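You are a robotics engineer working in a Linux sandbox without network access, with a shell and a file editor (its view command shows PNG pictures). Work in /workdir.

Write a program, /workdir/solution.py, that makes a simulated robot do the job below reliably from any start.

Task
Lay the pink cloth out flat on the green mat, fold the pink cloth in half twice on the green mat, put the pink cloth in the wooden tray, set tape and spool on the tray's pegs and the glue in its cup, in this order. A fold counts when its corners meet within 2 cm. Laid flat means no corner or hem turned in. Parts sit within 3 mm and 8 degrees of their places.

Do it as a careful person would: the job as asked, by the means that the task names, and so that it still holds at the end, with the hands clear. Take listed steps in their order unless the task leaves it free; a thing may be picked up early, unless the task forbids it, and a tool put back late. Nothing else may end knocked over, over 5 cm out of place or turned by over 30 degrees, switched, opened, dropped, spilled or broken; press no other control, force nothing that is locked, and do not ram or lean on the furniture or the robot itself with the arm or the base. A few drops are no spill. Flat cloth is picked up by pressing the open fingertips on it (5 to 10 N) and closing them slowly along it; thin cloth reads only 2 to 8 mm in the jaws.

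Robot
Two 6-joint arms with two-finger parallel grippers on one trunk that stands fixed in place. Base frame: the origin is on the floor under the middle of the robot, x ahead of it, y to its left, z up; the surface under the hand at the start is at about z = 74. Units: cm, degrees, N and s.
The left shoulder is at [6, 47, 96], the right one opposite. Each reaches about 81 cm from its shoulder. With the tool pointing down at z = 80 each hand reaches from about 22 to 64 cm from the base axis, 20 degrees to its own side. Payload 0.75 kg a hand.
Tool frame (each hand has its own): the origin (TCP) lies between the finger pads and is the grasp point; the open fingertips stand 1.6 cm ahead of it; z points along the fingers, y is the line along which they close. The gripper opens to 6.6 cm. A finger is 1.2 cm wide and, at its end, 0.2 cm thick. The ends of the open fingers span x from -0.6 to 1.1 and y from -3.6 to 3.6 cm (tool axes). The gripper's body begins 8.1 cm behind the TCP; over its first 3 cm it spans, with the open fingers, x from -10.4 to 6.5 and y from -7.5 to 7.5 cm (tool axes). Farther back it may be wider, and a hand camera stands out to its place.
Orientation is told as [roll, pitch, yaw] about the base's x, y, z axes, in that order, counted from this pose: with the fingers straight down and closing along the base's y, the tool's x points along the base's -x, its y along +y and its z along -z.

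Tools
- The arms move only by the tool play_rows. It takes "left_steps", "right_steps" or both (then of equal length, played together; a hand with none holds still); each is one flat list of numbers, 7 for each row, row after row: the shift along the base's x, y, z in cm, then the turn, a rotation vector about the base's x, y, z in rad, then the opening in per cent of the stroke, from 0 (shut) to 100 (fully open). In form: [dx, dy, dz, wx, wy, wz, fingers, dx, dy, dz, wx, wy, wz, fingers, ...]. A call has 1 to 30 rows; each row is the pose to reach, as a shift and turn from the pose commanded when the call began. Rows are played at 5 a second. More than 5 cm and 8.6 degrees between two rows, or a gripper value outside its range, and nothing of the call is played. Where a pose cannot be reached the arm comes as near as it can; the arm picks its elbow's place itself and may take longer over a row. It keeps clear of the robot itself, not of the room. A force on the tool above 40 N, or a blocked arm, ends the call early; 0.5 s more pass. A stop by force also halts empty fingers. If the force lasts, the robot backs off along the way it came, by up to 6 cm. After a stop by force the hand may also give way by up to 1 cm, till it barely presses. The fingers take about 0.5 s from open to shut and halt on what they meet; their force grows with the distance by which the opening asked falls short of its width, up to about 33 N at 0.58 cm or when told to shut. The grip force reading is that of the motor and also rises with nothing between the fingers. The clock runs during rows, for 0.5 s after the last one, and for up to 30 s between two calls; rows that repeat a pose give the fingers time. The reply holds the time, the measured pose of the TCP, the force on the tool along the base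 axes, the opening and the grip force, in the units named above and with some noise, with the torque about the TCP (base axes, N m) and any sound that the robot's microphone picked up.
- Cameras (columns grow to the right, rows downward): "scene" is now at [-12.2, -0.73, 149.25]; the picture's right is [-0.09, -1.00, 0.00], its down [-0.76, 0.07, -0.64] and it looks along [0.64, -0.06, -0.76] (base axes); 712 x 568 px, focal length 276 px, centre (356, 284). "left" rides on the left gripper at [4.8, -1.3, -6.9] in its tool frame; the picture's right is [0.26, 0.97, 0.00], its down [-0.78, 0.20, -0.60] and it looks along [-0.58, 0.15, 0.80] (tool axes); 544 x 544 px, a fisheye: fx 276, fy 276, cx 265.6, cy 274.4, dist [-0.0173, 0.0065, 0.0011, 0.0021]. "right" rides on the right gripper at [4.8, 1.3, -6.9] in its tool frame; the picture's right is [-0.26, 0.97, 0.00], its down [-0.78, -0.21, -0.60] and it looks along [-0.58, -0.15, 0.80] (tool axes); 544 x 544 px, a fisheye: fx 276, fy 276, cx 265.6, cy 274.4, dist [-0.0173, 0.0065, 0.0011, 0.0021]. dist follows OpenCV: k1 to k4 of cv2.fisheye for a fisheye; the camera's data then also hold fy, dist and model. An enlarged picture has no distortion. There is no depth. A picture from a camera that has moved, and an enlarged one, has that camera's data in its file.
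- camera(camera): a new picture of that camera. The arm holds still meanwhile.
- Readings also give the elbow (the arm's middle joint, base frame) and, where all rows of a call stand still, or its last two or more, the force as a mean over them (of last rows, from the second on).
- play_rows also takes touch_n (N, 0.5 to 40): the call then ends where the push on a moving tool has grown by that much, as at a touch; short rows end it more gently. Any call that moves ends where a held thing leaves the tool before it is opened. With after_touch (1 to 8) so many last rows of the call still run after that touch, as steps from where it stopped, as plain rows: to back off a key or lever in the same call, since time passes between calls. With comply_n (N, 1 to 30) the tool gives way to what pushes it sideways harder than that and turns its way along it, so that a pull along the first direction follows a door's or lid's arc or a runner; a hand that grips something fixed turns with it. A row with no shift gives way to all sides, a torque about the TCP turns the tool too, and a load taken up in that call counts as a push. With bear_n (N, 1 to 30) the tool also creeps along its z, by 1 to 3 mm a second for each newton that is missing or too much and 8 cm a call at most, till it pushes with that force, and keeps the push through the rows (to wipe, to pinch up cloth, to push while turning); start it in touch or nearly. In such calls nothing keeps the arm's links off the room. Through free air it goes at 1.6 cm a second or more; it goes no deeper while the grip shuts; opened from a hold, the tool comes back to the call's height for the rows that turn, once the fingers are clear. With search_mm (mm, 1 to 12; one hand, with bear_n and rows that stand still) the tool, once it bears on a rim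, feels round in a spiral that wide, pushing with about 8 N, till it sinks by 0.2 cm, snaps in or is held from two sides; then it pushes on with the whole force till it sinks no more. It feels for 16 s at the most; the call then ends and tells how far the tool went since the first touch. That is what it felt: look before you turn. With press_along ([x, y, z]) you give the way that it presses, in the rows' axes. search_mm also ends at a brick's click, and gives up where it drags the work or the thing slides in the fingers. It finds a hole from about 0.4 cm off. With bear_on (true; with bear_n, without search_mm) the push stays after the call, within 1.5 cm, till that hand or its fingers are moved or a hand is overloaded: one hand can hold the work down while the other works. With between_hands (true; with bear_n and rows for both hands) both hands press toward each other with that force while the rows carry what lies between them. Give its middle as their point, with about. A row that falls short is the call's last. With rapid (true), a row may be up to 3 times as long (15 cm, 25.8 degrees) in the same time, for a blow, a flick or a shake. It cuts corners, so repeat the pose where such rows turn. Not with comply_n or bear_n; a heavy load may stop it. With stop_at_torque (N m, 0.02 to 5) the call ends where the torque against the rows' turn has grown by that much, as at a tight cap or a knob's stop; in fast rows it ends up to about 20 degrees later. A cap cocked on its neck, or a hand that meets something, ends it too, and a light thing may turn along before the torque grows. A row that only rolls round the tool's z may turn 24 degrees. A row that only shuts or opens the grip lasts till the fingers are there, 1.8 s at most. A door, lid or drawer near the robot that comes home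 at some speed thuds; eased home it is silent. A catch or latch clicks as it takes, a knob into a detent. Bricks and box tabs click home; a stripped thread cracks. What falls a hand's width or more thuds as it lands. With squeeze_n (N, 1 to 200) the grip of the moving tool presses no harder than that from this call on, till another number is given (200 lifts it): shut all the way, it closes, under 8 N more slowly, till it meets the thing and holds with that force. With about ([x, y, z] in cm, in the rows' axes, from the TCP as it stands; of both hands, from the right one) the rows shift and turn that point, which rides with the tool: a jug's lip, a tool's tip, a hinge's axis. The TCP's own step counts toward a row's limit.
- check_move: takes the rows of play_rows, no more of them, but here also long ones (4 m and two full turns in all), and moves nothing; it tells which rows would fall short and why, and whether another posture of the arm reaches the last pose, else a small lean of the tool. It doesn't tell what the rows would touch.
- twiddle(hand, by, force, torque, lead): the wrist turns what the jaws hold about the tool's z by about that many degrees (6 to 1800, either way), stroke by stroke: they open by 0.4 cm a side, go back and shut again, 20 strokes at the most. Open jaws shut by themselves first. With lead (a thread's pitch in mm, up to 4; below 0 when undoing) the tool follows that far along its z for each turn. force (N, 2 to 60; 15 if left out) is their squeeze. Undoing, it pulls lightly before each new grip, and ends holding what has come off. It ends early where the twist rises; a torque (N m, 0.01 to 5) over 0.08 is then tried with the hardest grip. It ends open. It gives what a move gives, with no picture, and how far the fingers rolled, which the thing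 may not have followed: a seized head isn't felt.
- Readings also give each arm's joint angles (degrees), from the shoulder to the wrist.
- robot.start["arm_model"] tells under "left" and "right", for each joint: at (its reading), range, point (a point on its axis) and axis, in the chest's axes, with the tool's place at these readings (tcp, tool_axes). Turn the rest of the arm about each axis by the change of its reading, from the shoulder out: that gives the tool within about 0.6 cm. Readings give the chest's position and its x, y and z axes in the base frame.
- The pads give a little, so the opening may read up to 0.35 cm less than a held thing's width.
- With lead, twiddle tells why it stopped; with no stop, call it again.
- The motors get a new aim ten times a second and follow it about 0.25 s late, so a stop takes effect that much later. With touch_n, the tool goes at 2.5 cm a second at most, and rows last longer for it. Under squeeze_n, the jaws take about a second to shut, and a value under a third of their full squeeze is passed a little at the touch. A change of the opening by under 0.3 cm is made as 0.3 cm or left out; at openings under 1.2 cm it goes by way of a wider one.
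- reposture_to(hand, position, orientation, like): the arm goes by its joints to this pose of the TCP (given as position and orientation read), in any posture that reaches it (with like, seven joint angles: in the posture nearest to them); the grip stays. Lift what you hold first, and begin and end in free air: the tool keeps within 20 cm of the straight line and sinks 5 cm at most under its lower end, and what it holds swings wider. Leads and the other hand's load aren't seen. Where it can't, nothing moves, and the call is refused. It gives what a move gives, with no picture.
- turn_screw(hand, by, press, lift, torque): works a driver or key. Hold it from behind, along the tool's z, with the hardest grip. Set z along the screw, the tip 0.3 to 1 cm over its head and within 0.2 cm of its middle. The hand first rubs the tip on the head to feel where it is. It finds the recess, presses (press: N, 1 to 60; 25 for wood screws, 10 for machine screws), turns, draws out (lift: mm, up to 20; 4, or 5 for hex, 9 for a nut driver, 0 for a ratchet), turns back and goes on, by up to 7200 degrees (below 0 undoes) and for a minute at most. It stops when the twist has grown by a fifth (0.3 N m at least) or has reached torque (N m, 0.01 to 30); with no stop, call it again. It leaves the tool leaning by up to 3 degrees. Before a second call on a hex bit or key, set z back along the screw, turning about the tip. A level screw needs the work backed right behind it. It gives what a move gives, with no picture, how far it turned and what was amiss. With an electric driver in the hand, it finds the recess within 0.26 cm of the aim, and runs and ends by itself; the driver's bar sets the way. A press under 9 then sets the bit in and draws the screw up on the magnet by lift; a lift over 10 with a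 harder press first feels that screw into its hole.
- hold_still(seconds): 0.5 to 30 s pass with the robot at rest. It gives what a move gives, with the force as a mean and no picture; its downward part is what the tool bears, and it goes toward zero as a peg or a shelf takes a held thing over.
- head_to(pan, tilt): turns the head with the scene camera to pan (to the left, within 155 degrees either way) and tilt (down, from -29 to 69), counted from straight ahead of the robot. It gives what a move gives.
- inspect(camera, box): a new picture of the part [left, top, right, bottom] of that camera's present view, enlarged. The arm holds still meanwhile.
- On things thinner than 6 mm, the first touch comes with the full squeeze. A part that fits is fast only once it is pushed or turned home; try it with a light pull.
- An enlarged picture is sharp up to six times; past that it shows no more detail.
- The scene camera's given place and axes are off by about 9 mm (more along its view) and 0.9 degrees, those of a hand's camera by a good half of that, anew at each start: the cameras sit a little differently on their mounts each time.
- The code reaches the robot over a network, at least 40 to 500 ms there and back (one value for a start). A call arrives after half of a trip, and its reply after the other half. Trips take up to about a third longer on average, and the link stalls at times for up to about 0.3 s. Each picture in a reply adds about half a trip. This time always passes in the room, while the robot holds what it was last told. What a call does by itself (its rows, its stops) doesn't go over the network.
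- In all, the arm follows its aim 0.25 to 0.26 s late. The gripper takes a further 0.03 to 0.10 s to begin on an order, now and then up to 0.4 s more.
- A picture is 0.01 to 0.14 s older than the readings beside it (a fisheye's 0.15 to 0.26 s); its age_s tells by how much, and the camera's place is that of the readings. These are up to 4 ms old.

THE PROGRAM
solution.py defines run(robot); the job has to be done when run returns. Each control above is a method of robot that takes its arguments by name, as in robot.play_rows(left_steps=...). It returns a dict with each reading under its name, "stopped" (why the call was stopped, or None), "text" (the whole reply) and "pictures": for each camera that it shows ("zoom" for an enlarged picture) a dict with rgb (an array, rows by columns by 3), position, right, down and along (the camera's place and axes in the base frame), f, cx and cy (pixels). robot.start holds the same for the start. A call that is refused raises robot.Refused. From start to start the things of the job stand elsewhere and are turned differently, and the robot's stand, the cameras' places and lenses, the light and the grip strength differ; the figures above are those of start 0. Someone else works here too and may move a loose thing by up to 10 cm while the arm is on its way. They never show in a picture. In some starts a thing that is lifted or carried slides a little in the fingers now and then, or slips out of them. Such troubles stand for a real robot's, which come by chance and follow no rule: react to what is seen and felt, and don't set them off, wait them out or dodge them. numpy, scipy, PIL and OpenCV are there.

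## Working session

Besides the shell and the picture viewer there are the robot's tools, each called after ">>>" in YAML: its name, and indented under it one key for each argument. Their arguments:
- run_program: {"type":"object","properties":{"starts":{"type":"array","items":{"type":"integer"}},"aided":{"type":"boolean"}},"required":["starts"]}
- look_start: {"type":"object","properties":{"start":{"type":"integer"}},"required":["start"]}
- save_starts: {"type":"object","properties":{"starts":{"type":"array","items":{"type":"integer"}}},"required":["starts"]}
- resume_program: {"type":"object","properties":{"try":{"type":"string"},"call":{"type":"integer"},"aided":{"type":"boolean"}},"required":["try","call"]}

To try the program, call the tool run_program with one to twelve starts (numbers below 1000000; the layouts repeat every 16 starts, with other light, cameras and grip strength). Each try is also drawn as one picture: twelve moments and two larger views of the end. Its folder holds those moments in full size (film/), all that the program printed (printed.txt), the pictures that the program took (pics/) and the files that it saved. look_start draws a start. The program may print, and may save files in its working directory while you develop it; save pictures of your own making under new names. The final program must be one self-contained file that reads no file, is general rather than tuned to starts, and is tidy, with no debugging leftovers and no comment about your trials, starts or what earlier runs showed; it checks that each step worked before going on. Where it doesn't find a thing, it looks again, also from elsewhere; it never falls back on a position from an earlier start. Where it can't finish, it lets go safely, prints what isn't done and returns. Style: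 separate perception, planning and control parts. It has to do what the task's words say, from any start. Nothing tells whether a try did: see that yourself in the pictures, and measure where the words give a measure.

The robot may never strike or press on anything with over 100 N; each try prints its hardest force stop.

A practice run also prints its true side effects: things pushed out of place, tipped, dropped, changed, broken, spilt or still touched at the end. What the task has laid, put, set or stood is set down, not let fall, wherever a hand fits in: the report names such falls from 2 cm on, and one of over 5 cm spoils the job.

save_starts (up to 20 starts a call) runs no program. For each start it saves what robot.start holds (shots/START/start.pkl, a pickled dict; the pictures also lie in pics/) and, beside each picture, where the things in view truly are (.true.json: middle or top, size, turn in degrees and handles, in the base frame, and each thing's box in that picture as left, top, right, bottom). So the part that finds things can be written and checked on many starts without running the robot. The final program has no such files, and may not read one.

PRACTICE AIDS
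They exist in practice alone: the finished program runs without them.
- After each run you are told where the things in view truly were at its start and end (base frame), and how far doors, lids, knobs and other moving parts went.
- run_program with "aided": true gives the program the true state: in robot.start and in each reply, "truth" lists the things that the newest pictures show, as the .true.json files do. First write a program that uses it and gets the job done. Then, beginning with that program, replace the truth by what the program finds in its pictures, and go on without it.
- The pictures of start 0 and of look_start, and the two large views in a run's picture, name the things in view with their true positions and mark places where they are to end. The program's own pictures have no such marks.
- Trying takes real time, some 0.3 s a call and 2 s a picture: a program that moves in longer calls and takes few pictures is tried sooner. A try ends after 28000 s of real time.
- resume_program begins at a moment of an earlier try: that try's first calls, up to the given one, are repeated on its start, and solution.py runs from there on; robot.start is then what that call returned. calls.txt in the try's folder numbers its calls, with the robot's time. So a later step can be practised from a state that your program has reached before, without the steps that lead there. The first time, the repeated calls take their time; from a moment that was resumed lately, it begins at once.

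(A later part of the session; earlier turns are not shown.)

```bash
cd /workdir; cat src/75_fold.py src/95_job.py; cat dev/r14.py
```

```text
class Folder(ClothHands):
    """Folds the open cloth into a strip, and the strip into a packet."""
    STRIP_BERTHS = (7.5, 5.8, 8.6, 6.6)      # where the arch is raised, try by try: not every spot lifts both layers

    def checked(self, folds):
        """How the cloth lies, if it is folded truly this often."""
        sheet = Sheet(self.look(), self.rig.mat)
        borne = np.interp(self.rig.haste(), (0.4, 0.85, 0.9), (1.0, 1.25, 2.0))
        if (sheet.flaw_as_folded(folds) if folds else sheet.flaw_as_open() / 1.7) > borne:
            raise Spoilt(f"the cloth does not lie true after {folds} folds")
        if sheet.extent > MAT_HALF and folds != 1:
            raise Spoilt("the cloth is not on the mat")
        return sheet

    def attempt(self, step, folds):
        """Does a step on the cloth, which is folded this often; again after a mishap that left it so."""
        for tries in range(4):
            sheet = self.checked(folds)
            try:
                return step(sheet, tries)
            except Trouble as trouble:
                print("folding:", trouble)
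                self.put_down()
        raise Spoilt("the cloth could not be picked up")

    def run(self):
        self.attempt(self.fold_once, 0)
        self.attempt(self.fold_again, 1)
        self.checked(2)

    def near_grips(self, sheet, berth):
        grips = [plan_bite(self.rig.room(side), sheet.outline, near_nook(sheet, side), berth) for side in SIDES]
        if not all(grips):
            raise Spoilt("the cloth is out of place")
        return grips

    def fold_once(self, sheet, tries):
        if not self.take(sheet.outline, self.near_grips(sheet, ARCH_BERTH + 1.2 * (tries % 2))):
            raise Trouble("a corner is not in the hand")
        self.turn_over(sheet, self.overhangs(sheet), 0.5, (0.0, -0.4))

    def fold_again(self, strip, tries):
        """Turns the strip lengthwise, takes its near end, and turns that over onto the far end."""
        goal = room_on_mat(self.rig.mat, (46.5, -3.0), (CLOTH / 2, CLOTH / 4))
        if norm(strip.corners.mean(0) - goal) > 2.5 or strip.sides[0] < strip.sides[1]:
            self.turn_strip(strip, goal)
            strip = self.checked(1)
        berth = self.STRIP_BERTHS[tries]
        if not self.take(strip.outline, [leaning_apart(grip, berth) for grip in self.near_grips(strip, berth)], 1.8):
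            raise Trouble("a corner is not in the hand")
        overhangs = self.overhangs(strip)
        self.check_layers(near_nook(strip, "left"), overhangs[0][0])
        self.turn_over(strip, overhangs, 0.8, (0.6, 0.0))

    def turn_strip(self, strip, goal):
        """Slides the strip to the goal, its crease to the right."""
        middle, k = strip.corners.mean(0), int(strip.sides[0] > strip.sides[1])
        way = bearing(strip.middles[k] - strip.middles[k + 2]) % 360.0

        def places(u):
            now = way + u * (180.0 + self.rig.mat.yaw - way)
            return {side: Place(at(middle + u * (goal - middle) + SIGN[side] * (11.0 + 0.3 * u) * toward(now), MAT_Z),
                                now - (260.0 if side == "left" else 90.0)) for side in SIDES}

        self.slide_round(strip.outline, places)

    def overhangs(self, sheet):
        """For each hand that has just taken a near corner, how far that stands out backward and outward."""
        rig, middle = self.rig, sheet.corners.mean(0)
        view, overhangs = rig.table_view(sheet.middles[1], (8.0, sheet.sides[1] / 2 + 5.0)), []
        for side in SIDES:
            nook, tips = near_nook(sheet, side), rig.tips(side)
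            outline = find_cloth(view, middle, 30.0, tips[2])
            seen = outline.overhang(tips[:2], -nook.along, -nook.inward) if outline else None
            overhangs.append(np.array([TAIL, BITE - 0.5]) if seen is None else np.clip(seen, 0.5, (4.5, 3.2)))
        return overhangs

    def check_layers(self, nook, tail):
        """Lifts the left hand's corner a little, to see that no layer stays behind."""
        rig, start = self.rig, self.rig.place("left")
        rig.go("left", start.moved(at(2.0 * nook.along + 1.2 * nook.inward, 5.0)), speed=1.5, settle=1)
        if self.look().depth(start.p[:2] - 0.7 * tail * nook.along) > -2.2:
            rig.go("left", start.moved(at(-0.5 * nook.inward, 0.0)), speed=1.5, settle=1)
            raise Trouble("a layer is not in the hand")

    def turn_over(self, sheet, overhangs, left_weight, excess):
        """Lifts the near end, which draws the cloth straight, sees where the far end then lies, and lays it on that.

        The weight tells how much the left corner counts where both cannot be met. The excess, forward and
        to the left, makes up for what the uppermost layer draws back when the packet is taken to the tray.
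        """
        rig = self.rig
        pair = LeaningPair(rig, toward(rig.mat.yaw))
        pair.span = min(sheet.sides[1], CLOTH) - 1.22 * (overhangs[0][1] + overhangs[1][1]) - 0.1

        def far_end(corners):
            """The bar's middle and heading with the held corners on these far ones."""
            across = unit(corners[0] - corners[1])
            left, right = (corner - tail * toward(bearing(across) - 90.0) - SIGN[side] * 1.15 * bite * across
                           for side, corner, (tail, bite) in zip(SIDES, corners, overhangs))
            half = unit(left - right) * pair.span / 2
            return left_weight * (left - half) + (1.0 - left_weight) * (right + half) + excess, bearing(half) - 90.0

        goal, heading = far_end(sheet.corners[[0, 3]])
        raised = goal - (CLOTH - 3.0) * toward(heading)
        pair.follow(pair.places(pair.middle, 5.0, 15.0), pair.places((pair.middle + raised) / 2, 9.5, 40.0, heading),
                    pair.places(raised, 15.0, 70.0, heading), speed=1.7, settle=2)
        corners = Sheet(self.look(), rig.mat).corners[[0, 3]]
        goal, pair.heading = far_end(corners)
        pair.advance(goal, (13.0, 13.0, 100.0), (7.0, 9.5, 125.0), (2.5, 5.5, 148.0), speed=1.7)
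        corners = [find_corner(rig.hand_view(side), corner, toward(pair.heading), toward(pair.heading + SIGN[side] * 90.0))
                   for side, corner in zip(SIDES, corners)]
        goal, pair.heading = far_end(corners)
        pair.set_down(goal)
        self.release(*SIDES)


class Stower(ClothHands):
    """Pinches the packet's closed corner, which ties its layers together, and draws it into the tray."""
    SIDE = "right"
    DEPTH = 3.7                  # from the corner to the pinch
    HIGH = 4.6
    # In the tray's frame: x, y, height and heading. The bend swings the trailing packet square to the tray.
    WAY_IN = ((-3.0, 12.0, HIGH, 95.0), (-4.0, -2.0, HIGH, 92.0), (-2.5, -5.5, HIGH, 100.0), (3.2, -6.4, 3.6, 125.0),
              (5.9, -6.5, 1.8, 135.0))

    def run(self):
        rig = self.rig
        way = rig.mat.yaw + 45.0                 # from the closed corner to the packet's middle
        for _ in range(5):
            rig.survey()
            outline = self.look()
            if not outline.is_packet():
                break
            if self.is_stowed():
                return
            try:
                self.take_packet(Sheet(outline, Frame(outline.middle, way - 45.0)))
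                try:
                    self.draw_in()
                finally:
                    way = rig.aim[self.SIDE].heading
            except Trouble as trouble:
                print("stowing:", trouble)
            self.put_down()
        self.fetch(self.look())
        raise Spoilt("the cloth does not lie folded in the tray")

    def is_stowed(self):
        tray = self.rig.tray
        outline = find_cloth(self.rig.table_view(tray.origin, 22.0), tray.origin, 22.0, TRAY_Z + 0.4)
        return bool(outline) and outline.is_packet() and np.abs(tray.to_local(outline.points)).max() < TRAY_HALF + 0.8

    def take_packet(self, packet):
        rig, corner = self.rig, packet.corners[2]
        way = bearing(packet.corners.mean(0) - corner)
        stand = plan_touch(rig.arms[self.SIDE], corner + self.DEPTH * toward(way), way)
        if stand is None or abs(np.abs(rig.tray.to_local(stand.p)).max() - TRAY_HALF) < 3.6:
            raise Trouble("the packet's corner is not free")
        if not self.take(packet.outline, [Grip(self.SIDE, stand.at_height(rig.level_at(stand.p)))]):
            raise Trouble("the packet is not in the hand")

    def draw_in(self):
        """The hand always moves away from the packet, which trails on the table and over the rim."""
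        rig, side, start = self.rig, self.SIDE, self.rig.place(self.SIDE)
        middle, (_, y) = start.p[:2] + 8.5 * toward(start.heading), rig.tray.to_local(start.p)
        if y > TRAY_HALF + 10.0:
            turning = wrap(100.0 - start.heading)
            rig.go(side, *[Place(at(middle - (9.2 + 7.0 * u) * toward(start.heading + u * turning), MAT_Z + self.HIGH),
                                 start.heading + 0.8 * u * turning) for u in (0.3, 0.65, 1.0)], speed=1.5)
            rig.tray = find_tray(rig.table_view(rig.tray.origin, 30.0), rig.tray.origin) or rig.tray
        steps = [step for step in self.WAY_IN[:-1] if step[1] < y - 3.0] + [self.WAY_IN[-1]]
        rig.go(side, *[Place(at(rig.tray.to_base(step[:2]), MAT_Z + step[2]), rig.tray.yaw + step[3]) for step in steps],
               speed=1.4, settle=1)
        rig.fingers([side], 4.5)
        rig.go(side, rig.place(side).moved(7.0 * UP), speed=1.5)

    def fetch(self, outline):
        """Takes a cloth that lies badly in or by the tray back to the mat."""
        rig, side, tray = self.rig, self.SIDE, self.rig.tray
        if np.abs(tray.to_local(outline.points)).max(1).min() > TRAY_HALF + 4.0:
            return
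        spots = np.mgrid[-7.0:7.1:1.0, -7.0:30.1:1.0].reshape(2, -1).T
        spots = tray.to_base(spots[np.abs(spots[:, 1] - TRAY_HALF) > 5.0])
        spot = max(spots, key=outline.depth)
        place = plan_touch(rig.arms[side], spot, tray.yaw)
        if place and outline.depth(spot) > 0.0 and self.take(outline, [Grip(side, place.moved(0.6 * UP))]):
            over_mat = Place(at(rig.mat.origin, MAT_Z + 30.0), tray.yaw)
            rig.go(side, rig.place(side).at_height(over_mat.p[2]), over_mat, over_mat.moved([0.0, -6.0, -26.0]), may_stop=True)
        self.put_down()


# ======================================================================== the whole job

def fold_and_stow(rig, todo):
    """Takes the cloth through its steps; where one fails, the cloth is spread out afresh."""
    steps = list(todo)
    for tries in range(15):
        todo[:] = steps
        Spreader(rig, folded=tries > 0).run()
        todo.pop(0)
        try:
            Folder(rig).run()
            todo.pop(0)
            Stower(rig).run()
            todo.pop(0)
            return
        except (Spoilt, Trouble) as trouble:
            print("starting over with the cloth:", trouble)
            ClothHands(rig).put_down()
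    raise Trouble("the cloth keeps failing")


def run(robot):
    rig = Rig(robot)
    todo = ["lay the cloth out flat", "fold it twice", "put it in the tray", "set tape, spool and glue"]
    try:
        rig.calibrate()
        fold_and_stow(rig, todo)
        Setter(rig).run()
    except (Trouble, robot.Refused) as trouble:
        print(f"gave up ({trouble}); not done: {', '.join(todo)}")
        rig.let_go_safely()
_ZOOM = True
_HANDPICS = True
def run(robot):
    q = open("/workdir/dev/queue").read().strip().split("\n"); open("/workdir/dev/queue", "w").write("\n".join(q[1:]))
    src, cmd = q[0].split(" ", 1)
    rig = _restore(robot, src); print(q[0], _time.strftime("%H:%M:%S"))
    exec(cmd, globals(), dict(rig=rig, F=Folder(rig), S=Stower(rig)))
    print(_time.strftime("%H:%M:%S"))

def G(**k): globals().update(k)

def order(w):
    sh = Sheet(w.look(), w.rig.mat); c = _tc()[:, :2]
    if sh.cover > 0.6: _S["order"] = [int(np.argmin(np.linalg.norm(c - p, axis=1))) for p in sh.corners]
    else:
        m = [re.search(r"\[\[.*\]\]", l).group(0) for l in last_flat()]
        c = np.array(eval(m[-1]))[:, :2]; c = c - c.mean(0)
        _S["order"] = [int(np.argmax(c @ w)) for w in Sheet.DIAGONALS]

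import re
def last_flat(run="145"):
    L = open("/workdir/runs/%s_start%s/log.txt" % (run, _START)).read().split("\n")
    k = [i for i, l in enumerate(L) if "flat? True" in l][0]
    return [l for l in L[:k] if " look " in l][-1:]

def fold2(F): order(F); F.attempt(F.fold_again, 1); F.checked(2)
def stow(S):
    order(S); S.turn_packet(Sheet(S.look(), S.rig.mat)); S.rig.survey(); p = Sheet(S.look(), S.rig.mat); p.flaw_as_folded(2)
    S.take_packet(p); S.draw_into(S.rig.tray); S.put_down(); S.is_stowed(3.0)

def arch(F, width=2.4, force=6.0, inset=2.4, berth=5.5, tilt=33.0, wait=0, again=0):
    rig = F.rig; order(F); sheet = Sheet(F.look(), rig.mat)
    grips = [plan_bite(rig.room(side), sheet.outline, near_nook(sheet, side)) for side in SIDES]
    grips = [grip._replace(stand=standing_on(grip.nook.point(berth, inset), bearing(grip.nook.inward), tilt)) for grip in grips]
    F.hover(sheet.outline, {grip.side: grip.stand for grip in grips}, PINCH_WIDTH)
    rig.follow({grip.side: [grip.stand.moved(0.5 * UP)] for grip in grips}, speed=1.2, settle=1)
    rig.gather(SIDES, force, width); _held(rig, "arched", True)
    if width < 2.0: rig.fingers(SIDES, 2.6)
    strokes = {}
    for grip in grips:
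        edge = grip.nook.point((rig.tips(grip.side)[:2] - grip.nook.xy) @ grip.nook.along, 0.3)
        strokes[grip.side] = Stroke(grip.blade, edge, grip.nook.inward, rig.level_at(edge))
    rig.follow({side: [rig.place(side).moved(4.0 * UP), stroke.place(-3.0, 5.0, 0.0)._replace(roll=stroke.blade.roll / 5)] for side, stroke in strokes.items()}, speed=1.5)
    rig.follow({side: [stroke.place(depth, height, BLADE_WIDTH) for depth, height in ((-3.5, 2.5), (-2.0, 0.8))] for side, stroke in strokes.items()}, opening=BLADE_WIDTH, speed=2.0, settle=2)
    _held(rig, "mouth")
    _save("mouth", View(rig.robot.camera(camera="left")["pictures"]["left"]).rgb[20:470, 170:395])

def snap(rig, text):
    v = rig.table_view(rig.tray.to_base([0.0, 16.0]), (15.0, 30.0), 6.0); c = _tc()
    d = np.linalg.norm(c[:, None] - c, axis=2).max()
    print("  SNAP", text, _save(text, v.rgb), "gap %.1f" % d, (c - np.median(c, 0)).round(1).tolist(), rig.width("right"), rig.tips("right"))

def draw(S, roll, high=7.0, gap=2.0, out=((-9.25, 2.8), (-10.75, 6.3), (-10.75, 13.0)), low=1.3, y0=-7.25, heading=0.0):
    rig, side, tray = S.rig, "right", S.rig.tray
    def place(x, y, z): return Place(at(tray.to_base([x, y]), z), tray.yaw + heading, 0.0, roll)
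    high = MAT_Z + high
    snap(rig, "taken")
    rig.go(side, rig.place(side).at_height(high), place(1.0, 25.0, high), speed=2.0); snap(rig, "up")
    rig.go(side, place(1.0, 13.0, high), place(1.0, -0.25, TRAY_Z + 4.8), speed=2.0); snap(rig, "over")
    rig.go(side, place(1.0, y0, TRAY_Z + low), speed=1.5, settle=1); snap(rig, "low")
< truncated lines 286-447 >
..., 0, 0, 0, c] for c in np.linspace(w, end, 5)[1:]]
    rig.opening[side] = end
    rig.play({side: rows + rows[-1:] * 2}, bear_n=force, press_along=DOWNWARD)
    print("  shoved", side, pic(rig, side, "shoved"), rig.tips(side) - stand.p, rig.width(side))
    grip = plan_bite(rig.room(side), sheet.outline, nook)
    stroke = Stroke(grip.blade, nook.point((rig.tips(side)[:2] - nook.xy) @ nook.along, 0.3), nook.inward, MAT_Z)
    rig.go(side, rig.place(side).moved(4.0 * UP), stroke.place(-3.0, 5.0, 0.0)._replace(roll=stroke.blade.roll / 5), speed=1.5)
    F.glide({side: stroke}, ((-3.5, 2.5), (-2.0, 0.7)), speed=2.0, settle=2); pic(rig, side, "mouth")
    return grip, stroke

def exp_shove(F, fold=False, **k):
    rig = F.rig; order(F); sheet = Sheet(F.look(), rig.mat)
    made = {side: shove(F, sheet, side, **k) for side in SIDES}
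    strokes = {side: m[1] for side, m in made.items()}
    F.slide_in(strokes)
    for side, (grip, stroke) in made.items():
        F.see_bite(grip)

def open_corner(F, strip, base=5.4, end=1.8, inset=1.8, side="left"):
    rig = F.rig
    grip = plan_bite(rig.room(side), strip.outline, near_nook(strip, side)); nook = grip.nook
    F.shove(strip.outline, side, nook.point(0.0, inset), nook.along, bearing(nook.inward), base, end); pic(rig, side, "shoved")
    r = F.shut_at_corner(grip, F.slip_under([grip])[side]); print("  open corner", r, rig.width(side)); pic(rig, side, "shut"); _held(rig, "shut")
    return r

def crease_corner(F, strip, deep=1.7, tail=1.8):
    rig, side = F.rig, "right"; nook = near_nook(strip, side)
    F.shove(strip.outline, side, nook.point(tail, 0.0), nook.inward, bearing(nook.along), deep, 0.0); pic(rig, side, "nipped")
    rig.go(side, rig.place(side).moved(1.0 * UP), sideways_place(side, at(rig.tips(side), MAT_Z + 1.3), bearing(nook.along), 0.0), speed=1.0, may_stop=True)
    pic(rig, side, "leant"); print("  crease", rig.width(side))
    return rig.holds(side)

def exp_new(F, fold=True, deep=1.7, tail=1.8, **k):
    rig = F.rig; order(F); strip = Sheet(F.look(), rig.mat)
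    if not open_corner(F, strip, **k) or not fold: return
    if not crease_corner(F, strip, deep, tail): return
    o = F.overhangs(strip)
    F.check_layers(near_nook(strip, "left"), o[0][0])
    F.turn_over(strip, o, 0.8, (0.6, 0.0)); F.checked(2)

def open_corner(F, strip, grip, base=5.4, end=1.8, inset=1.8, lead=0.9):
    rig, side, nook = F.rig, grip.side, grip.nook
    F.shove(strip.outline, side, nook.point(0.0, inset), nook.along, bearing(nook.inward), base, end); pic(rig, side, "shoved")
    r = F.shut_at_corner(grip, F.slip_under([grip], lead)[side]); print("  open corner", r, rig.width(side)); _held(rig, "shut")
    return r

def exp_new(F, fold=True, sides=SIDES, **k):
    rig = F.rig; order(F); strip = Sheet(F.look(), rig.mat)
    grips = dict(zip(SIDES, F.near_grips(strip, ARCH_BERTH)))
    if not all([open_corner(F, strip, grips[s], **k) for s in sides]) or not fold: return
    o = F.overhangs(strip)
    F.check_layers(near_nook(strip, "left"), o[0][0])
    F.turn_over(strip, o, 0.8, (0.6, 0.0)); F.checked(2)

def shove2(F, outline, side, edge, way, heading, depth, opening, tilt=0.0, roll=2.5, out=1.1):
    rig, width = F.rig, depth + out
    stand = standing_on(edge + (depth - width / 2 - outline.depth(edge)) * way, heading, tilt)._replace(roll=math.copysign(roll, cross2(toward(heading), way)))
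    F.hover(outline, {side: stand}, width)
    rig.go(side, stand.moved(0.6 * UP), speed=1.2, settle=1); print("   stand miss", rig.tips(side) - stand.p)
    closing = np.linspace(width, opening, 1 + math.ceil((width - opening) / 0.9))
    rows = [[*np.multiply(way, (width - w) / 2), 0, 0, 0, 0, w] for w in (*[width] * 10, *closing, opening, opening)]
    rig.opening[side] = opening
    if rig.play({side: rows}, bear_n=6.0, press_along=DOWNWARD, **({"bear_on": True} if opening else {})): rig.fingers([side], opening, opening)
    print("   shoved", pic(rig, side, "shoved"), rig.tips(side) - stand.p, rig.width(side))

def exp_held(F, inset=5.5, base=5.4, end=3.3, tilt=40.0, high=0.45, deep=2.6, tail=2.2, fold=True):
    rig = F.rig; order(F); strip = Sheet(F.look(), rig.mat); nook = near_nook(strip, "left")
    grip = plan_bite(rig.room("left"), strip.outline, nook)
    shove2(F, strip.outline, "right", nook.point(0.0, inset), nook.along, bearing(-nook.inward), base, end, tilt)
    along = (rig.tips("right")[:2] - nook.xy) @ nook.along
    def place(depth, height, width=BLADE_WIDTH, a=along): return grip.blade.place(nook.point(a, depth), height, width)
    rig.go("left", place(-7.0, 7.0), place(-3.5, 2.5), place(-2.0, high + 0.3), opening=BLADE_WIDTH, speed=2.5, settle=2)
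    find_mouth(rig.hand_view("left"), at(nook.point(along, 0.3), MAT_Z), nook.inward); _held(rig, "arch", True)
    rig.go("left", place(-1.2, high), place(BITE, high), speed=0.8, settle=1); print("   low", _low(rig, "left") - at(nook.point(along, BITE), 0))
    F.see_bite(grip)
    rig.go("left", *[place(BITE, 0.8, w) for w in (2.0, 1.0)], opening=2.0, speed=0.8); rig.shut("left")
    rig.go("right", rig.place("right").moved(at(2.0 * nook.inward, 3.0)), speed=1.5)
    _held(rig, "shut", True)
    if not fold or not rig.holds("left"): return
    rn = near_nook(strip, "right")
    shove2(F, strip.outline, "right", rn.point(tail, 0.0), rn.inward, bearing(rn.along), deep, 0.0, 0.0, 4.0, 1.3)
    rig.go("right", rig.place("right").moved(1.0 * UP), sideways_place("right", at(rig.tips("right"), MAT_Z + 1.3), bearing(rn.along), 0.0), speed=1.0, may_stop=True)
    o = F.overhangs(strip)
    if not rig.holds("right"): return
    F.check_layers(nook, o[0][0])
    F.turn_over(strip, o, 0.95, (0.6, 0.0)); F.checked(2)

def low_take(F, strip, grip, lean=56.0, skim=-0.15, width=2.4, berth=6.0, inset=1.8, force=6.0):
    rig, side, nook = F.rig, grip.side, grip.nook
    stand = standing_on(nook.point(berth, inset), bearing(nook.inward), 0.0)
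    F.hover(strip.outline, {side: stand}, PINCH_WIDTH)
    rig.go(side, stand.moved(0.5 * UP), speed=1.2, settle=1); rig.gather([side], width)
    steep = grip.blade._replace(roll=math.copysign(lean, grip.blade.roll))
    print("  can", side, rig.arms[side].can_take(steep.place(nook.point(berth, -2.0), 0.1, BLADE_WIDTH)), rig.arms[side].can_take(steep.place(nook.point(berth - 1.5, 2.0), 0.1, BLADE_WIDTH)), np.degrees(rig.arms[side].joints_for(steep.place(nook.point(berth - 1.5, 2.0), 0.1, BLADE_WIDTH))))
    Stroke.skim = lambda s: skim
    def glide(strokes, steps, **o):
        steps = [(d, h + 0.35 * (d < -1.5)) for d, h in steps]
        r = ClothHands.glide(F, strokes, steps, **o); print("     glide", steps[-1], _low(rig, side) - at(strokes[side].point(steps[-1][0]), 0), rig.reply[side + "_wrist_force"]); return r
    F.glide = glide
    stroke = F.slip_under([grip._replace(blade=steep)])[side]
    r = F.shut_at_corner(grip, stroke); print("  low take", r, rig.width(side)); _held(rig, "shut")
    return r

def exp_low(F, side="left", **k):
    rig = F.rig; order(F); strip = Sheet(F.look(), rig.mat)
    grips = dict(zip(SIDES, F.near_grips(strip, ARCH_BERTH))); print([_g(g) for g in grips.values()])
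    low_take(F, strip, grips[side], **k)

def exp_mid(F, inset=2.0, tilt=33.0, roll=20.0, width=PINCH_WIDTH, goal=38.0, shift=0.0, top=17.5, path=((17.0, 14.5), (13.0, 12.6), (8.0, 9.5), (4.0, 6.0), (1.0, 3.0), (0.0, 1.5))):
    rig = F.rig; order(F); strip = Sheet(F.look(), rig.mat); ahead = toward(rig.mat.yaw)
    stands = {side: standing_on(strip.middles[k] + inset * strip.inwards[k] + shift * ahead, bearing(strip.inwards[k]), tilt) for side, k in zip(SIDES, (0, 2))}
    F.hover(strip.outline, stands, width)
    rig.home_in({s: p.moved(0.6 * UP) for s, p in stands.items()}, 0.15, 0.5); print("  homed", [rig.tips(s) - stands[s].p for s in SIDES])
    rig.gather(SIDES, 0.0); print("  pinched", [rig.tips(s) - stands[s].p for s in SIDES], [rig.width(s) for s in SIDES], [pic(rig, s, "pinched") for s in SIDES])
    left, right = (rig.tips(s)[:2] for s in SIDES); mid, span = (left + right) / 2, norm(left - right)
    def places(m, z, r=0.0): return {s: Place(at(m + SIGN[s] * toward(rig.mat.yaw + 90.0) * span / 2, MAT_Z + z), rig.mat.yaw - SIGN[s] * 90.0, tilt, SIGN[s] * r) for s in SIDES}
    def go(*steps, **o): return rig.follow({s: [p[s] for p in steps] for s in SIDES}, **o)
    def snap(t):
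        v = rig.table_view(np.array([48.0, -4.0]), (18.0, 16.0), 19.0); print("  ", t, _save(t, v.rgb), _tc().round(1).tolist(), [rig.width(s) for s in SIDES])
    end = np.array([goal, mid[1]])
    print("  can", [[rig.arms[s].can_take(places(end, 1.5, r)[s]) for r in (0, 10, 20, 30, 40)] for s in SIDES])
    go(places(mid, 7.0), speed=1.5, settle=1); [pic(rig, s, "tent") for s in SIDES]; snap("tent")
    go(places(mid, top), places(end + 20.0 * ahead, top), speed=1.7, settle=4); [pic(rig, s, "hang") for s in SIDES]; snap("hang")
    go(*[places(end + d * ahead, z, roll * np.clip(1 - d / 13.0, 0, 1)) for d, z in path], speed=1.5, settle=1); snap("laid")
    rig.fingers(SIDES, 2.5)
    go(places(end - 2.0 * ahead, 2.0, roll), places(end - 4.0 * ahead, 3.5, roll), places(end - 4.0 * ahead, 8.0), speed=1.2)
    rig.park(*SIDES); _zoom(F); F.checked(2)

def shove2(F, outline, side, edge, way, heading, depth, opening, tilt=0.0, roll=2.5, out=1.4):
    rig, width = F.rig, depth + out
    stand = standing_on(edge + (depth - width / 2 - outline.depth(edge)) * way, heading, tilt)._replace(roll=math.copysign(roll, cross2(toward(heading), way)))
    F.hover(outline, {side: stand}, width); print("   can", rig.arms[side].can_take(stand))
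    rig.home_in({side: stand.moved(0.6 * UP)}, 0.2, 0.6); print("   stand miss", rig.tips(side) - stand.p)
    closing = np.linspace(width, opening, 1 + math.ceil((width - opening) / 0.7))
    rows = [[*np.multiply(way, (width - w) / 2), 0, 0, 0, 0, w] for w in (*[width] * 10, *closing, opening, opening)]
    rig.opening[side] = opening
    if rig.play({side: rows}, bear_n=5.0, press_along=DOWNWARD, **({"bear_on": True} if opening else {})) or not opening: rig.fingers([side], opening, opening)
    print("   shoved", rig.tips(side) - stand.p - at(way * (width - opening) / 2, 0), rig.width(side))

def exp_held(F, inset=4.3, base=5.1, end=3.0, tilt=44.0, high=0.5, deep=3.2, tail=2.2, fold=True):
    rig = F.rig; order(F); strip = Sheet(F.look(), rig.mat); nook = near_nook(strip, "left")
    grip = plan_bite(rig.room("left"), strip.outline, nook)
    shove2(F, strip.outline, "right", nook.point(0.0, inset), nook.along, bearing(-nook.inward), base, end, tilt)
    along = (rig.tips("right")[:2] - nook.xy) @ nook.along
    def place(depth, height, width=BLADE_WIDTH, a=along): return grip.blade.place(nook.point(a, depth), height, width)
    rig.go("left", place(-7.0, 7.0), place(-3.5, 2.5), place(-2.0, high + 0.3), opening=BLADE_WIDTH, speed=2.5, settle=2)
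    pic(rig, "left", "mouth"); _held(rig, "arch")
    rig.go("left", place(-1.2, high), place(BITE - 0.2, high), speed=0.8, settle=1); print("   low", _low(rig, "left") - at(nook.point(along, BITE), 0))
    pic(rig, "left", "under")
    rig.go("left", *[place(BITE - 0.2, 0.8, w) for w in (2.0, 1.0)], opening=2.0, speed=0.8); rig.shut("left")
    rig.go("right", rig.place("right").moved(at(2.0 * nook.inward, 3.0)), speed=1.5)
    _held(rig, "shut", True); c = _tc()[_S["order"]]
    if not fold or not rig.holds("left") or np.sort(c[:, 2])[-2] < 0.25: return
    rn = near_nook(strip, "right")
    shove2(F, strip.outline, "right", rn.point(tail, 0.0), rn.inward, bearing(rn.along), deep, 0.0, 0.0, 3.0); pic(rig, "right", "nipped")
    rig.go("right", rig.place("right").moved(1.0 * UP), sideways_place("right", at(rig.tips("right"), MAT_Z + 1.3), bearing(rn.along), 0.0), speed=1.0, may_stop=True)
    o = F.overhangs(strip)
    if not rig.holds("right"): return
    o[1] = np.array([tail, deep / 1.2 - 0.3])
    F.turn_over(strip, o, 0.95, (0.6, 0.0)); F.checked(2)

def shove3(F, outline, grip, base=5.2, end=0.8, inset=1.8, out=1.3, force=6.0, home=True):
    rig, side, nook = F.rig, grip.side, grip.nook
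    width, edge, heading = base + out, nook.point(0.0, inset), bearing(nook.inward)
    stand = Place(at(edge + (base - width / 2 - outline.depth(edge)) * nook.along, MAT_Z), heading, 0.0, math.copysign(2.5, cross2(toward(heading), nook.along)))
    F.hover(outline, {side: stand}, width)
    rig.go(side, stand.moved(0.6 * UP), speed=1.2, settle=1); print("   stand miss", rig.tips(side) - stand.p)
    closing = np.linspace(width, end, 1 + math.ceil((width - end) / 0.8))
    rows = [[*np.multiply(nook.along, (width - w) / 2), 0, 0, 0, 0, w] for w in (*[width] * 10, *closing, end, end)]
    rig.opening[side] = end
    if rig.play({side: rows}, bear_n=force, press_along=DOWNWARD): rig.fingers([side], end, end)
    print("   shoved", pic(rig, side, "shoved"), rig.tips(side) - stand.p - at(nook.along * (width - end) / 2, 0), rig.width(side))
    if end < 1.5: rig.fingers([side], 1.8)

def exp_seq(F, crease=True, fold=True, rberth=6.0, **k):
    rig = F.rig; order(F); strip = Sheet(F.look(), rig.mat)
    grips = dict(zip(SIDES, F.near_grips(strip, rberth)))
    if crease and not F.take(strip.outline, [grips["right"]]): return
    shove3(F, strip.outline, grips["left"], **k)
    r = F.shut_at_corner(grips["left"], F.slip_under([grips["left"]], -0.5)["left"]); print("  open corner", r, rig.width("left"))
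    o = F.overhangs(strip)
    if not r or not crease: return
    F.check_layers(near_nook(strip, "left"), o[0][0])
    if fold: F.turn_over(strip, o, 0.8, (0.6, 0.0)); F.checked(2)

def up_take(F, strip, grip, berth, inset, force, width, lift=0.0):
    rig, side, nook = F.rig, grip.side, grip.nook
    p = nook.point(berth, inset); p = p + (inset - strip.outline.depth(p)) * nook.inward
    stand = plan_touch(rig.arms[side], p, bearing(nook.inward))
    F.hover(strip.outline, {side: stand}, PINCH_WIDTH)
    rig.go(side, stand.moved(0.5 * UP), speed=1.2, settle=1)
    rig.gather([side], width, force); print("   gathered", side, pic(rig, side, "gathered"), rig.tips(side) - stand.p, rig.width(side))
    if lift: rig.go(side, rig.place(side).moved(lift * UP), speed=1.0, settle=1); print("   lifted", rig.width(side))
    if width < 1.8: rig.fingers([side], 2.2)
    r = F.shut_at_corner(grip, F.slip_under([grip])[side]); print("  took", side, r, rig.width(side))
    return r

def exp_up(F, L=(6.5, 3.5, 8.0, 2.8), R=(6.0, 1.5, 8.0, 0.8), fold=True):
    rig = F.rig; order(F); strip = Sheet(F.look(), rig.mat)
    grips = dict(zip(SIDES, F.near_grips(strip, 6.0)))
    ok = up_take(F, strip, grips["left"], *L)
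    if ok:
        start = rig.place("left"); nook = near_nook(strip, "left")
        try: F.check_layers(nook, 2.0); rig.go("left", start, speed=1.5, settle=1)
        except Trouble as t: print(t); ok = False
    ok = up_take(F, strip, grips["right"], *R) and ok
    o = F.overhangs(strip)
    if ok and fold: F.turn_over(strip, o, 0.8, (0.6, 0.0)); F.checked(2)
```

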